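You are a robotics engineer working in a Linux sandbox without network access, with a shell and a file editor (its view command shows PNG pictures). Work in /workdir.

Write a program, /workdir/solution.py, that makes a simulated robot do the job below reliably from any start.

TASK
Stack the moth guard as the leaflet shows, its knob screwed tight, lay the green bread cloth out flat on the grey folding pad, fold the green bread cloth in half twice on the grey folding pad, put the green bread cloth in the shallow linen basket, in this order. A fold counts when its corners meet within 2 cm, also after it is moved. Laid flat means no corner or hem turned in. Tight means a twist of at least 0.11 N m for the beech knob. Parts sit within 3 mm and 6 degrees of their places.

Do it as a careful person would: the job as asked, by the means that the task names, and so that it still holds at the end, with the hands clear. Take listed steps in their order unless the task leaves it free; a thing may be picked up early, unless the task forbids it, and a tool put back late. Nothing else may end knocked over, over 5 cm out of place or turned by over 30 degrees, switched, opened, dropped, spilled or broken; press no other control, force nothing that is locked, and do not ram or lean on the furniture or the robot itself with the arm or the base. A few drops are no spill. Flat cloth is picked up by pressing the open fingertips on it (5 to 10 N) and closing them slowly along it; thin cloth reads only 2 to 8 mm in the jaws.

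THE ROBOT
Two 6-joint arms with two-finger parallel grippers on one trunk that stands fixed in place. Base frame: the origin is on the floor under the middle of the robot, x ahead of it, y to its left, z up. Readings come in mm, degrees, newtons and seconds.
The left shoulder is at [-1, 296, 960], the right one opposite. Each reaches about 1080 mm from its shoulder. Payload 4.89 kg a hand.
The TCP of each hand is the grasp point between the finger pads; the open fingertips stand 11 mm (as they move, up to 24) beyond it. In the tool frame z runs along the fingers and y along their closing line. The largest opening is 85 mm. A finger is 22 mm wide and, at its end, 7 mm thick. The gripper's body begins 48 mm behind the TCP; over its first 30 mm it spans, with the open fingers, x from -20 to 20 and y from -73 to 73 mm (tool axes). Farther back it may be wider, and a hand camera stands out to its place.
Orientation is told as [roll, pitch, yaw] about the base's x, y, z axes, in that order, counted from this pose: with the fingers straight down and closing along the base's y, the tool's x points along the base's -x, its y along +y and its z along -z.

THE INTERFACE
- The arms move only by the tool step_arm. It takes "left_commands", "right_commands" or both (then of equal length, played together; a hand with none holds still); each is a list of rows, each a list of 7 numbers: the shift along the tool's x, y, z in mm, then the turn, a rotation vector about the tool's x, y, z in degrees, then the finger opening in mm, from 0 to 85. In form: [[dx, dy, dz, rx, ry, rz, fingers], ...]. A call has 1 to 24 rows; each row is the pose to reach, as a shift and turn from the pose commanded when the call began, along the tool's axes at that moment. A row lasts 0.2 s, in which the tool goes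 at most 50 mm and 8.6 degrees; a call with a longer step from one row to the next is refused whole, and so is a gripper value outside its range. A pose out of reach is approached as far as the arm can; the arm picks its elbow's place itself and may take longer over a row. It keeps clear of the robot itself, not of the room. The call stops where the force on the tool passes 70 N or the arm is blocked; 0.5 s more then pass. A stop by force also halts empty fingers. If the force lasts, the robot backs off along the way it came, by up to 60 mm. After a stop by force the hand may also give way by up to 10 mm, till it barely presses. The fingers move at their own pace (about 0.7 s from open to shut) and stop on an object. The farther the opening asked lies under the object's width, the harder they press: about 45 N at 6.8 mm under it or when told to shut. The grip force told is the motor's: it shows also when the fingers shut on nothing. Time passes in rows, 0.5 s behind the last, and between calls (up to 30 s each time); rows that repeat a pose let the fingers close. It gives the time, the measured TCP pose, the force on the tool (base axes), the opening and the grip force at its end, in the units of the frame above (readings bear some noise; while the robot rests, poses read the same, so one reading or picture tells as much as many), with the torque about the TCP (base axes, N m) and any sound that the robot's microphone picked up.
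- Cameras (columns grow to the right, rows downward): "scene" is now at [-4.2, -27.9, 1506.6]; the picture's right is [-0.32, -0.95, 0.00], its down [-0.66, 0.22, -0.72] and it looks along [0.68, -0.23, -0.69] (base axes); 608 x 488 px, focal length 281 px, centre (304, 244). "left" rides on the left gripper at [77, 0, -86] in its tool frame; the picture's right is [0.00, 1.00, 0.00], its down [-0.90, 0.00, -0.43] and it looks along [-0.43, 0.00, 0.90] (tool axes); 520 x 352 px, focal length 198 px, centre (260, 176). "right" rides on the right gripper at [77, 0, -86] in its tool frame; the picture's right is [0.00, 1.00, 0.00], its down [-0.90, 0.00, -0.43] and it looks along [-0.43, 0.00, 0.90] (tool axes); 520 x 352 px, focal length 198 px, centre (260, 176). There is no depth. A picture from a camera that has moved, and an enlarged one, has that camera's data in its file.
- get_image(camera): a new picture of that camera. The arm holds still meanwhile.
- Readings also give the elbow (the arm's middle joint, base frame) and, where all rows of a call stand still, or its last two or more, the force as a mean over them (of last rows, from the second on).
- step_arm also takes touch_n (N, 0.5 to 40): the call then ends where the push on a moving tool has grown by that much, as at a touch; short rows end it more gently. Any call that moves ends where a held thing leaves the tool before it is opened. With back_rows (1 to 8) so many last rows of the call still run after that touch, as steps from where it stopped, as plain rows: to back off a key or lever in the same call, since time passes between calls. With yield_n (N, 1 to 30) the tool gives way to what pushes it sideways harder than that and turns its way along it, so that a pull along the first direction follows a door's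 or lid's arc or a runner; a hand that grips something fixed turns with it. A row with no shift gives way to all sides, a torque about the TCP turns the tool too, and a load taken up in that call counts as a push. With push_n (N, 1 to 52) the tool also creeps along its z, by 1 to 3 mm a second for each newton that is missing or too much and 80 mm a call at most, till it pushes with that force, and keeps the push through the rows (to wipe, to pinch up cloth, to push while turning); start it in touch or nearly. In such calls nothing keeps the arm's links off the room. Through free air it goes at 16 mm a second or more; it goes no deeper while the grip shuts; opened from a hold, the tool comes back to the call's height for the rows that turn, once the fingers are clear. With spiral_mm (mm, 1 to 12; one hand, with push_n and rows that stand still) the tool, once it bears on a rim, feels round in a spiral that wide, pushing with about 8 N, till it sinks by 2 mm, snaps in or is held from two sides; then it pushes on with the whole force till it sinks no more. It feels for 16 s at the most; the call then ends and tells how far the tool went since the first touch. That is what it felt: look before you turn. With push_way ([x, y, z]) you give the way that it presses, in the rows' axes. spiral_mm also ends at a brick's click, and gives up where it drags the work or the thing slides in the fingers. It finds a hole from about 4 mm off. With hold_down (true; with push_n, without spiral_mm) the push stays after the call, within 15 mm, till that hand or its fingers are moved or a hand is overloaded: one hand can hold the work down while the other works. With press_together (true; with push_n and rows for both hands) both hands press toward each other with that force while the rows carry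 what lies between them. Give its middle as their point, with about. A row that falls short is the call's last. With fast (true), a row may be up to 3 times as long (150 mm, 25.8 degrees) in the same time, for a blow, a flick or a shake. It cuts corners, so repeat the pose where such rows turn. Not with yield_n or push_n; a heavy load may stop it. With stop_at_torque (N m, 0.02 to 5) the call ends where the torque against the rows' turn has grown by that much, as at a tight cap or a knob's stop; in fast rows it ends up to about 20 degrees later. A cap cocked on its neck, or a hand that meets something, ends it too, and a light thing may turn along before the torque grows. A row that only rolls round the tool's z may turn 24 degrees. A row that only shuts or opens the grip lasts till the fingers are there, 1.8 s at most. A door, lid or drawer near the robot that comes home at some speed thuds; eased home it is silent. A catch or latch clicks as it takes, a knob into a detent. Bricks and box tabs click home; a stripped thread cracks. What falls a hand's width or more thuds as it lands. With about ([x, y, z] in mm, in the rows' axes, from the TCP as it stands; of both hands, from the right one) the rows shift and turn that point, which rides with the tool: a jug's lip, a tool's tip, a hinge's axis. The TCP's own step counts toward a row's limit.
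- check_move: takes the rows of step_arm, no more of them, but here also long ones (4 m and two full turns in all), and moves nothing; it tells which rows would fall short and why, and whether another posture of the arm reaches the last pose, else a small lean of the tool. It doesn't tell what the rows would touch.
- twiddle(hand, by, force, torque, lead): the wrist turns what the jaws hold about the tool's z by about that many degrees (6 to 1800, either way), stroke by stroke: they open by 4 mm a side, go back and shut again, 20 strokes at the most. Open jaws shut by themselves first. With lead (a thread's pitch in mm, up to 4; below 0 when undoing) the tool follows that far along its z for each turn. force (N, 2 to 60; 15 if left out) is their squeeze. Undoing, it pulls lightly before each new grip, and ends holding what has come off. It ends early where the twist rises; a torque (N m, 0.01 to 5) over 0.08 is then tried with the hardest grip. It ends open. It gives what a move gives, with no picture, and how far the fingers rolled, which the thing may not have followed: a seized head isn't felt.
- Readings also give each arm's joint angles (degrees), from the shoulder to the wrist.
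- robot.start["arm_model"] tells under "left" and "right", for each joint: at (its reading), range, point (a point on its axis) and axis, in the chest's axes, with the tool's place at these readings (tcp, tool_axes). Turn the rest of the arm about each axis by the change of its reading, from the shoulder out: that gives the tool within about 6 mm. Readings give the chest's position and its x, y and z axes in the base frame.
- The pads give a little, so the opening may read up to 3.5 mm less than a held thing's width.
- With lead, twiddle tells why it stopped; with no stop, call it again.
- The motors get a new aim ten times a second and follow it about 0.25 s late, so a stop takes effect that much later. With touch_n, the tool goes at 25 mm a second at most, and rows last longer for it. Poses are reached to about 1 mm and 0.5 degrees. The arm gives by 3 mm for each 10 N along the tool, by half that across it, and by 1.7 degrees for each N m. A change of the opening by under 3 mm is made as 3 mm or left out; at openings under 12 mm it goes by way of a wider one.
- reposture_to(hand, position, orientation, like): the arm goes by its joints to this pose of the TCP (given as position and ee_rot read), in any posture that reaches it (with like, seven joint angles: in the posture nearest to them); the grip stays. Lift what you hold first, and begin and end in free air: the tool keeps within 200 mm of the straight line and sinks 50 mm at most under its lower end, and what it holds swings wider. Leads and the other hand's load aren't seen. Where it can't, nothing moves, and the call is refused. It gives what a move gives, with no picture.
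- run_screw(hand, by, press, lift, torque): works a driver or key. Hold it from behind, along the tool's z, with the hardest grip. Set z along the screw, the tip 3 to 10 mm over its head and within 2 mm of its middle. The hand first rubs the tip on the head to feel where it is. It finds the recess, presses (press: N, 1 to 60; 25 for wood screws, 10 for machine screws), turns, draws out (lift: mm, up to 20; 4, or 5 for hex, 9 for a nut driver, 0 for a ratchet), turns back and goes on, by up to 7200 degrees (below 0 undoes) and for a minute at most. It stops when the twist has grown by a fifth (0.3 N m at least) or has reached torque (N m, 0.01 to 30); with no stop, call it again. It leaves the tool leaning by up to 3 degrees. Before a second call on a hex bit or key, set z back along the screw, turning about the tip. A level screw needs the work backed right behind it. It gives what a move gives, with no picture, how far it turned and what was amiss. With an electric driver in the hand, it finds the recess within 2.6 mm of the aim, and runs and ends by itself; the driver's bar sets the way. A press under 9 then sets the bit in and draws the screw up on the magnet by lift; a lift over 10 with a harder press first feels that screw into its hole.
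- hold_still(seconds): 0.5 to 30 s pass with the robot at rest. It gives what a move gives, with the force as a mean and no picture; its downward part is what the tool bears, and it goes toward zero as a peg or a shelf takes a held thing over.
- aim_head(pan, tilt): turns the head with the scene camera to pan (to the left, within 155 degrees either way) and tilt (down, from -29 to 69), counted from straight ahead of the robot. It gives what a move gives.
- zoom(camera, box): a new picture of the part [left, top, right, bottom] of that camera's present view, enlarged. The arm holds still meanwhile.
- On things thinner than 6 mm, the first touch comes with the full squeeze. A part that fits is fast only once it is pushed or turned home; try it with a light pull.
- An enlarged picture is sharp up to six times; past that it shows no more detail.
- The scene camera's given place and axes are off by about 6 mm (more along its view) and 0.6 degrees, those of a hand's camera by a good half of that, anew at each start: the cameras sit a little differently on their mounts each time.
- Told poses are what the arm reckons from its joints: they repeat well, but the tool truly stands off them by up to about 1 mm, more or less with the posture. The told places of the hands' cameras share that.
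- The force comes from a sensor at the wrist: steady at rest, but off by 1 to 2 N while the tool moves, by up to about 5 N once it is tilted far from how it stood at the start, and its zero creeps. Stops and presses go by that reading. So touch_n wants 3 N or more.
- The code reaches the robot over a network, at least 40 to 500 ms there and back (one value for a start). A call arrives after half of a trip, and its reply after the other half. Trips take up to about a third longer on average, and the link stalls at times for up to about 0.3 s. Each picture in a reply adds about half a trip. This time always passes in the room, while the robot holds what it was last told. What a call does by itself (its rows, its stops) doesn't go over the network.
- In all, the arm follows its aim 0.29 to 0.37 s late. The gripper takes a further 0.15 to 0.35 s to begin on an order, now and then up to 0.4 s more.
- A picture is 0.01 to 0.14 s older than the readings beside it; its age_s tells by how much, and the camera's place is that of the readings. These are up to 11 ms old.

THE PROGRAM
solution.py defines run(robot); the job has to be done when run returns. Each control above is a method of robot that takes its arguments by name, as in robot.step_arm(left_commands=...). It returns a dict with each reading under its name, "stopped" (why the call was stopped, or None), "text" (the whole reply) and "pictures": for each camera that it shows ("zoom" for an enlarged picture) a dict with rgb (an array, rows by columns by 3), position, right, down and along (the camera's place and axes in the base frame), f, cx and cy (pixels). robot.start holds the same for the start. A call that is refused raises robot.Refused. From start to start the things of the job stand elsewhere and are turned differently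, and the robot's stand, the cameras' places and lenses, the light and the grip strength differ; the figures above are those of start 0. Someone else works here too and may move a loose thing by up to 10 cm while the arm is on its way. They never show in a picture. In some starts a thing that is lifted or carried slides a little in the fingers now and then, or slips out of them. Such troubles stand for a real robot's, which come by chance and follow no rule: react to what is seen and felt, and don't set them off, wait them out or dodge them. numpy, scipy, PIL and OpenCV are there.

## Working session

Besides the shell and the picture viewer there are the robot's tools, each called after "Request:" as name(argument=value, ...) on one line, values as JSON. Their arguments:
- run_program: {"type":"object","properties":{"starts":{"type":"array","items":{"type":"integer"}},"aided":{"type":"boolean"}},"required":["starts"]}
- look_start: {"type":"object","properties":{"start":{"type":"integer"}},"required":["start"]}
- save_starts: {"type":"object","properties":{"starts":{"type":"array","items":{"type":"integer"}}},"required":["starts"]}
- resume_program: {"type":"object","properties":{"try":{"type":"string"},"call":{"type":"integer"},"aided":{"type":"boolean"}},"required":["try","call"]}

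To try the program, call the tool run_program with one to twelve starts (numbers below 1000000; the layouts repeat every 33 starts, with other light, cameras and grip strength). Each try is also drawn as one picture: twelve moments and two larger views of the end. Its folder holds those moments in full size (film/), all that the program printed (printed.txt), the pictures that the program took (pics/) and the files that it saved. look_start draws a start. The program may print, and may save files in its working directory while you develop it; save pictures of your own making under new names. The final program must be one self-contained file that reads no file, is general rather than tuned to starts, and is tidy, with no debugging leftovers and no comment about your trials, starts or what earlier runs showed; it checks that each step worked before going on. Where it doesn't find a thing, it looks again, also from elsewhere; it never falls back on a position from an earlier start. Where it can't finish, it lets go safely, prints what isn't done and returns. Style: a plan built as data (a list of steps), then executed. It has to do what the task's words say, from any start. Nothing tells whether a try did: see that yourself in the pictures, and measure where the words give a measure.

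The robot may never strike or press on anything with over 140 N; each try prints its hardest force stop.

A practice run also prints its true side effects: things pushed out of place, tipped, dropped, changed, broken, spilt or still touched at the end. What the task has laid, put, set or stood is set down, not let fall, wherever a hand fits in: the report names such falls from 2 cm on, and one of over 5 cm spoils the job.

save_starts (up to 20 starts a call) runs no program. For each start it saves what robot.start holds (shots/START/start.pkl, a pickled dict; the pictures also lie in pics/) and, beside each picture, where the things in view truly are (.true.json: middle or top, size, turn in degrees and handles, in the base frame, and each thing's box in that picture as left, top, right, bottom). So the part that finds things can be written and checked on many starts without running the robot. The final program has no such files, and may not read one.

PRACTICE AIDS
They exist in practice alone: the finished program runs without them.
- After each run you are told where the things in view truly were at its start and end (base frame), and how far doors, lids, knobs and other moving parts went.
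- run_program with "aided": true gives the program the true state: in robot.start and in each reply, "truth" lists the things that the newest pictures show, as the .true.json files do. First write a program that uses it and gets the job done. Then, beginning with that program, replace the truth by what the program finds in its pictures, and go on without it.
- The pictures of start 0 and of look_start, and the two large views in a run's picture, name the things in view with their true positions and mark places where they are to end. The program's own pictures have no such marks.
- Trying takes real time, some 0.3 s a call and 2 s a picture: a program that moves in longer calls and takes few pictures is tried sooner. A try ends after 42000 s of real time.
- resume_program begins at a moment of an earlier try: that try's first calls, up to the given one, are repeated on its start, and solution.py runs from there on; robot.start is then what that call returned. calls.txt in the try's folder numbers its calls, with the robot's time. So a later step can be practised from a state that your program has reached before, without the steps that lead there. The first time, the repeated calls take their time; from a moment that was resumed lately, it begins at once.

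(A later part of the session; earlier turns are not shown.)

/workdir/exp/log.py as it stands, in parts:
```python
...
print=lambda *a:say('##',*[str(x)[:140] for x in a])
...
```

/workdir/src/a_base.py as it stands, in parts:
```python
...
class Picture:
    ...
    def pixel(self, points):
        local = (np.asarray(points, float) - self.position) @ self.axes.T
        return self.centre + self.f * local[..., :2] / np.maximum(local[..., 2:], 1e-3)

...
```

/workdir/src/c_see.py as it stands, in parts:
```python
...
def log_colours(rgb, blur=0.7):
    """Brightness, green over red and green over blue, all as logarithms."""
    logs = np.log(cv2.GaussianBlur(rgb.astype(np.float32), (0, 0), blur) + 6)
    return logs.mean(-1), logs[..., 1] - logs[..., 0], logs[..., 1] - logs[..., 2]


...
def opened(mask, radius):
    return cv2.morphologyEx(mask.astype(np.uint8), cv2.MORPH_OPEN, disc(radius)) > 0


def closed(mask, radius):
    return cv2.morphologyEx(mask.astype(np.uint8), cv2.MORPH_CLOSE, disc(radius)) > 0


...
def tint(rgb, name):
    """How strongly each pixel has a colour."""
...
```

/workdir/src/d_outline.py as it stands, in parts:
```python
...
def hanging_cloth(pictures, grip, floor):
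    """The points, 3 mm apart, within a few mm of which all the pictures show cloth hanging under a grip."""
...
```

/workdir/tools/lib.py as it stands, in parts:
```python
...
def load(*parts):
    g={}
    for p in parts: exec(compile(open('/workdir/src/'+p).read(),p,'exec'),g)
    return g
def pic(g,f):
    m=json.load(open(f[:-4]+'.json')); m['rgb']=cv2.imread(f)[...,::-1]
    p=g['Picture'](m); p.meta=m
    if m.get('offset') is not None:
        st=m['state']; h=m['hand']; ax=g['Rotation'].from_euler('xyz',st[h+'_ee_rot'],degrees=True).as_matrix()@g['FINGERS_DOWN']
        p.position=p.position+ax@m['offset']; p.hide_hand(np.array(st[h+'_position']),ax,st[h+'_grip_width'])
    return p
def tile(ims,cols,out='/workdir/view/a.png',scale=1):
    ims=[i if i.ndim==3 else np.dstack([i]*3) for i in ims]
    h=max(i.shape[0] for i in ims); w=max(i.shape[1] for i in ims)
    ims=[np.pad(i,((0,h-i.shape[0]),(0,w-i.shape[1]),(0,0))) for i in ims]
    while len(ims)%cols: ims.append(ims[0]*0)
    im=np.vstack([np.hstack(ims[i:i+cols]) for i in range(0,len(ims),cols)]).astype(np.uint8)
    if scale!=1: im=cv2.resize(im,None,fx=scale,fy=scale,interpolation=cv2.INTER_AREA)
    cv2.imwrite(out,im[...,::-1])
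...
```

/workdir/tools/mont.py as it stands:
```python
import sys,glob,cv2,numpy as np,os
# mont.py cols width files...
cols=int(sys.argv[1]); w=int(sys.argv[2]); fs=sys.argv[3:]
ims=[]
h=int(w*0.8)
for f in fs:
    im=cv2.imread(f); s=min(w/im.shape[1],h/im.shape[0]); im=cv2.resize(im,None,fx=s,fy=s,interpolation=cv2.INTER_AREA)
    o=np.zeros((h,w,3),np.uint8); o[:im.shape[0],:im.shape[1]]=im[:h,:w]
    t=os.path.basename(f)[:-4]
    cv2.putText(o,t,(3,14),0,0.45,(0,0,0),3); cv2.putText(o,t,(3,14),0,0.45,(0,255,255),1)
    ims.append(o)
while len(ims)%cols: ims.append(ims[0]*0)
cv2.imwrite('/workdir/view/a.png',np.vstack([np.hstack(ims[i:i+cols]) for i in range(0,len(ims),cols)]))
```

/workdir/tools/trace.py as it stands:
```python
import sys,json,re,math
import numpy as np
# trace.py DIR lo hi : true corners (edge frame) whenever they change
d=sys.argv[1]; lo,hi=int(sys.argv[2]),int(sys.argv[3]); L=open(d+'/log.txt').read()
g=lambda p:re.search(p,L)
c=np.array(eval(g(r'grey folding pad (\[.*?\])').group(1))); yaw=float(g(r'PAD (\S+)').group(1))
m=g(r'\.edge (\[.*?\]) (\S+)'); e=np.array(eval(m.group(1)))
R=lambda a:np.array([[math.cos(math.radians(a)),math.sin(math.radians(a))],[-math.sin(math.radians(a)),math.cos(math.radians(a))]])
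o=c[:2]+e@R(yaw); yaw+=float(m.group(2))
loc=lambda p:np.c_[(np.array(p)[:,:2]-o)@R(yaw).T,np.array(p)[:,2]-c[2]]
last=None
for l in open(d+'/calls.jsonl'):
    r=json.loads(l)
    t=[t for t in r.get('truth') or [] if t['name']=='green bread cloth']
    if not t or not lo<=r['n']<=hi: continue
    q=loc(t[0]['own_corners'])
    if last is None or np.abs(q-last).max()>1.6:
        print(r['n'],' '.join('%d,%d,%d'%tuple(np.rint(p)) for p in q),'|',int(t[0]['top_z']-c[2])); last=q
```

View /workdir/view/a.png

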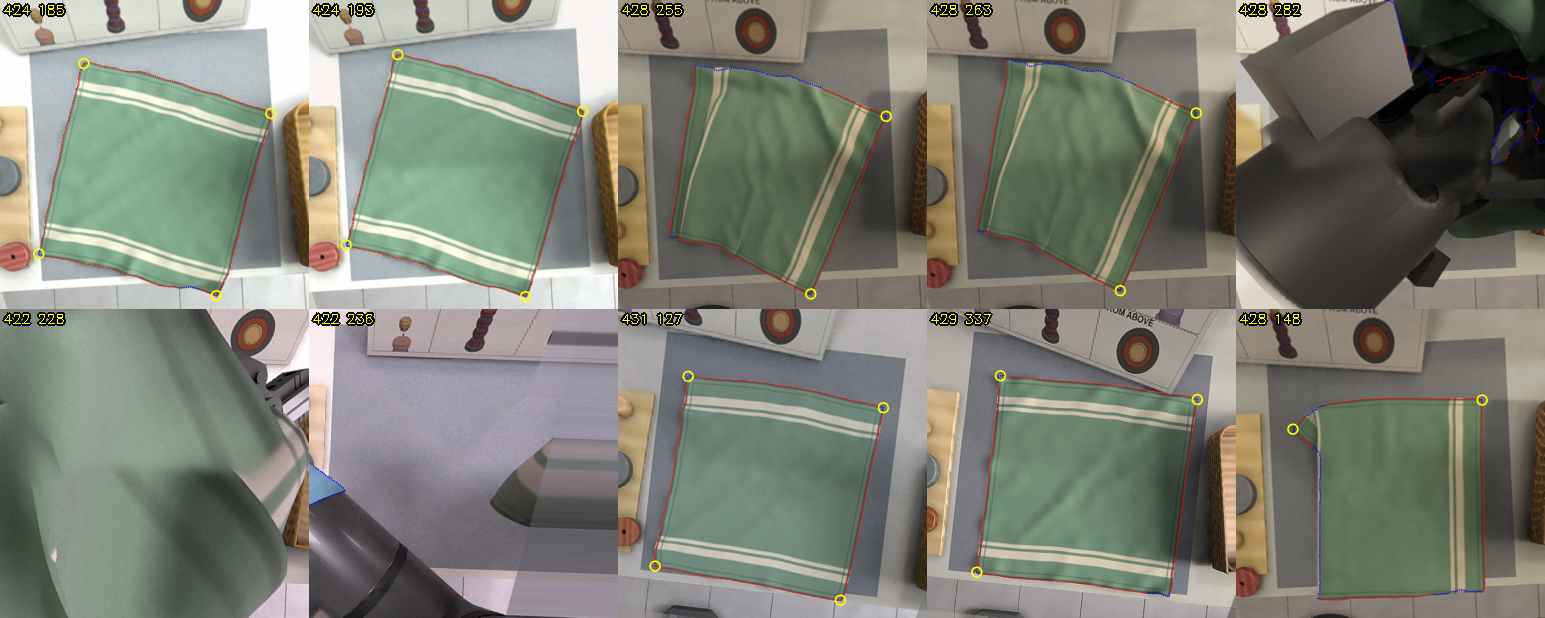

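```bash
cd /workdir && R=runs/033_start; python3 tools/trace.py ${R}431 127 154; grep corner ${R}431/log.txt | head -6 | cut -d'|' -f2-; python3 tools/trace.py ${R}429 337 364;  ls ${R}431/p1[34]*png ${R}429/p3[45]*png ${R}422/p17*png ${R}429/p19*png ${R}424/p39*png ${R}427/p21*png | sed 's/runs.033_start//' | paste -sd' '
```

```text
127 25,194,2 373,169,14 363,-189,4 1,-157,1 | 14
134 -17,162,-5 339,158,14 346,-196,4 -11,-189,-14 | 14
137 -19,159,22 335,148,14 327,-207,4 -4,-181,2 | 22
138 -7,159,61 335,148,14 327,-207,4 9,-182,49 | 64
139 -6,166,65 333,147,14 327,-206,4 9,-189,49 | 65
140 -56,166,276 -17,145,-74 -12,-205,-64 -40,-188,263 | 278
141 208,166,219 56,159,1 50,-199,1 223,-188,205 | 220
142 89,166,86 56,159,1 50,-199,1 105,-187,73 | 88
145 70,159,72 56,159,1 46,-200,1 82,-194,59 | 74
148 57,157,26 53,159,1 45,-200,1 64,-195,12 | 27
149 49,159,5 54,159,1 45,-200,1 35,-199,1 | 20
133|284s] .corner 1 [-5,6] [[2,-3]]
133|284s] .corner -1 [-6,-0] [[1,4]]
143|314s] .corner 1 [16,-2] [[2,-3]]
144|314s] .corner -1 [12,-5] [[0,0]]
146|316s] .corner 1 [1,1] [[1,-2]]
147|316s] .corner -1 [-4,-2] [[0,1]]
337 374,-197,1 10,-180,12 14,172,1 374,165,10 | 12
344 340,-205,2 -26,-185,11 -11,165,-15 344,156,10 | 11
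345 340,-205,2 -27,-185,4 -10,165,-15 344,156,10 | 10
347 330,-202,2 -22,-179,31 -2,168,2 331,159,10 | 31
348 330,-202,2 -10,-180,75 12,167,45 331,159,10 | 75
349 329,-201,3 -9,-188,75 12,176,45 330,158,10 | 75
350 -26,-199,-69 -57,-188,289 -36,175,260 -26,155,-67 | 289
351 46,-197,4 206,-187,229 226,176,199 51,166,1 | 229
352 47,-197,4 85,-187,98 106,175,68 51,166,1 | 98
355 46,-197,4 59,-190,83 86,173,53 51,166,1 | 83
358 47,-196,3 44,-189,36 73,173,6 65,165,1 | 36
359 47,-196,1 32,-191,5 62,166,2 63,165,1 | 19
422/p177_l.png 424/p390_r.png 424/p393_r.png 424/p395_rz.png 424/p397_rz.png 427/p211_r.png 427/p214_r.png 427/p216_rz.png 427/p218_rz.png 429/p195_l.png 429/p342_l.png 429/p343_r.png 429/p353_l.png 429/p354_r.png 429/p356_l.png 429/p357_r.png 431/p132_l.png 431/p133_r.png 431/p143_l.png 431/p144_r.png 431/p146_l.png 431/p147_r.png
```

```bash
cd /workdir && R=runs/033_start; python3 tools/mont.py 4 400 ${R}422/p177_l.png ${R}429/p195_l.png ${R}424/p390_r.png ${R}427/p211_r.png ${R}431/p146_l.png ${R}431/p152_rz.png ${R}429/p342_l.png ${R}429/p343_r.png; grep corner ${R}429/log.txt | tail -6 | cut -d'|' -f2-; python3 tools/trace.py ${R}422 163 177; python3 tools/trace.py ${R}429 181 195
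```

```text
343|748s] .corner -1 [2,-3] [[-5,9]]
353|779s] .corner 1 [17,1] [[-2,0]]
354|779s] .corner -1 [9,1] [[2,-3]]
356|781s] .corner 1 [0,-0] [[-3,0]]
357|781s] .corner -1 [0,1] [[1,-4]]
364|798s] ## Could not fold the cloth in half: the corners of the cloth do not meet.
163 17,-39,0 15,-45,2 375,-60,1 375,-52,0 | 17
167 -10,-17,-13 -13,-23,-13 339,-37,1 340,-30,0 | 17
171 -19,-15,9 -21,-19,11 327,-39,1 329,-32,0 | 22
172 -6,-15,57 -8,-19,59 327,-39,1 329,-32,0 | 67
173 -6,-19,56 -8,-23,58 327,-39,1 329,-32,0 | 67
174 -55,-19,270 -57,-23,272 -46,-43,-62 -52,-29,-71 | 281
175 208,-19,212 206,-23,214 56,-42,5 45,-23,1 | 223
176 90,-18,80 88,-23,82 58,-42,4 46,-24,1 | 91
181 18,-45,3 375,-53,2 377,-51,1 15,-37,3 | 16
185 -18,-26,-1 338,-33,2 340,-31,1 -21,-17,-1 | 15
189 -26,-17,33 321,-36,2 323,-35,1 -25,-10,30 | 33
190 -12,-16,78 321,-36,2 323,-35,1 -12,-8,76 | 78
191 -12,-21,78 321,-36,2 323,-35,1 -11,-13,75 | 78
192 -59,-19,292 -44,-32,-58 -45,-31,-69 -59,-12,290 | 292
193 204,-19,234 70,-48,9 57,-36,3 204,-12,231 | 234
194 85,-20,102 70,-47,8 57,-36,2 86,-12,100 | 102
```

View /workdir/view/a.png

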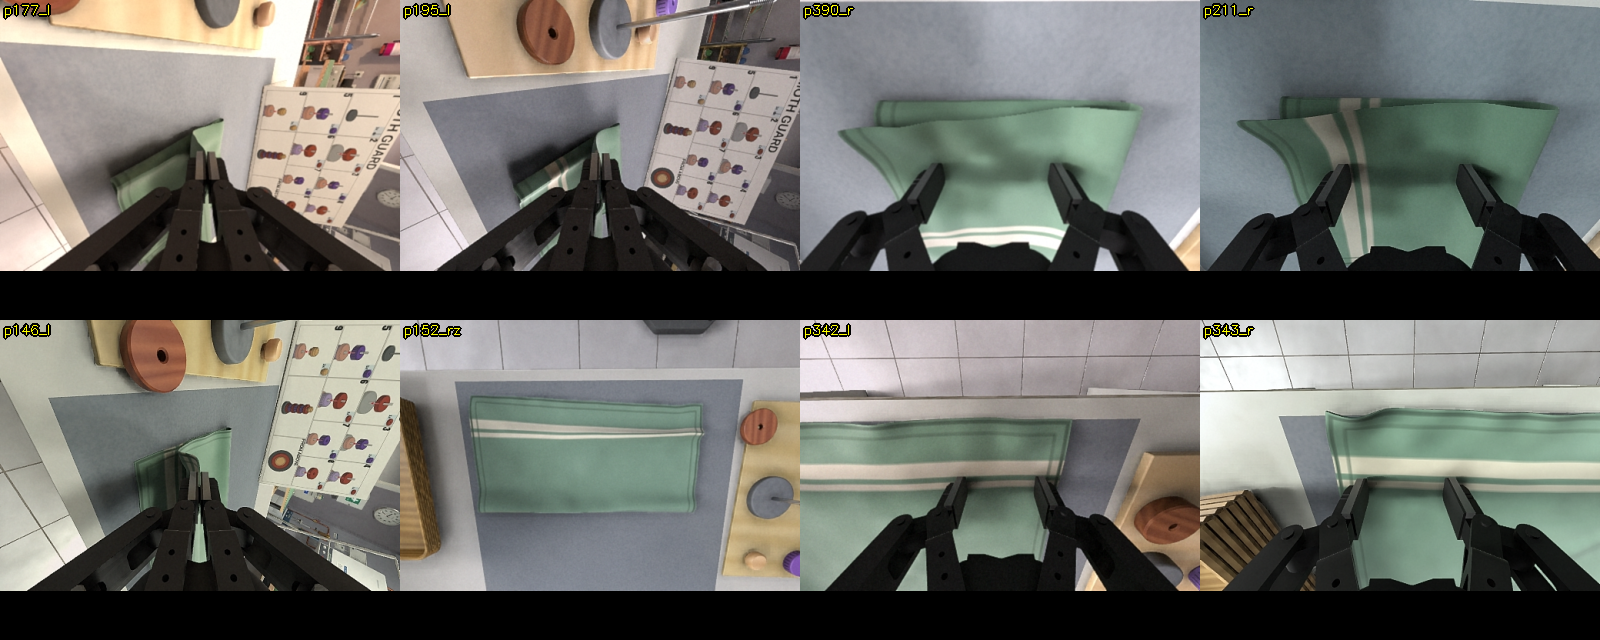

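```bash
cd /workdir && cat > tools/hull.py <<'E'
import sys; sys.path.insert(0,'tools')
from lib import *
g=load('a_base.py','c_see.py','d_outline.py'); globals().update(g)
ims=[]
for a in sys.argv[1:]:
    d,n,c=a.split(':'); n=int(n); P=[pic(g,f'runs/{d}/p{k:03d}_{c}z.png') for k in (n-4,n-2,n)]
    grip=np.array(P[0].meta['state'][('left','right')[c=='l']+'_position'])-[0,0,20]
    pts=hanging_cloth(P,grip,800); low=pts[pts[:,2]<pts[:,2].min()+5].mean(0); print(a,len(pts),(low-grip).round())
    for p in P:
        im=p.rgb.copy(); green, over_red = tint(p.rgb, "green"), log_colours(p.rgb)[1]
        dyed = (green > np.median(green[p.free]) + 0.12) & (over_red > np.median(over_red[p.free]) + 0.04)
        cv2.drawContours(im,cv2.findContours(closed(opened(dyed,1),11).astype(np.uint8),1,1)[0],-1,(255,0,255),1)
        cv2.circle(im,tuple(p.pixel(low).astype(int).tolist()),6,(255,0,0),2); ims.append(im)
tile(ims,6,scale=.5)
E
python3 tools/hull.py 033_start422:220:l 033_start428:274:l
```

```text
033_start422:220:l 120172 [ 100. -126. -351.]
033_start428:274:l 188339 [ 131. -145. -260.]
```

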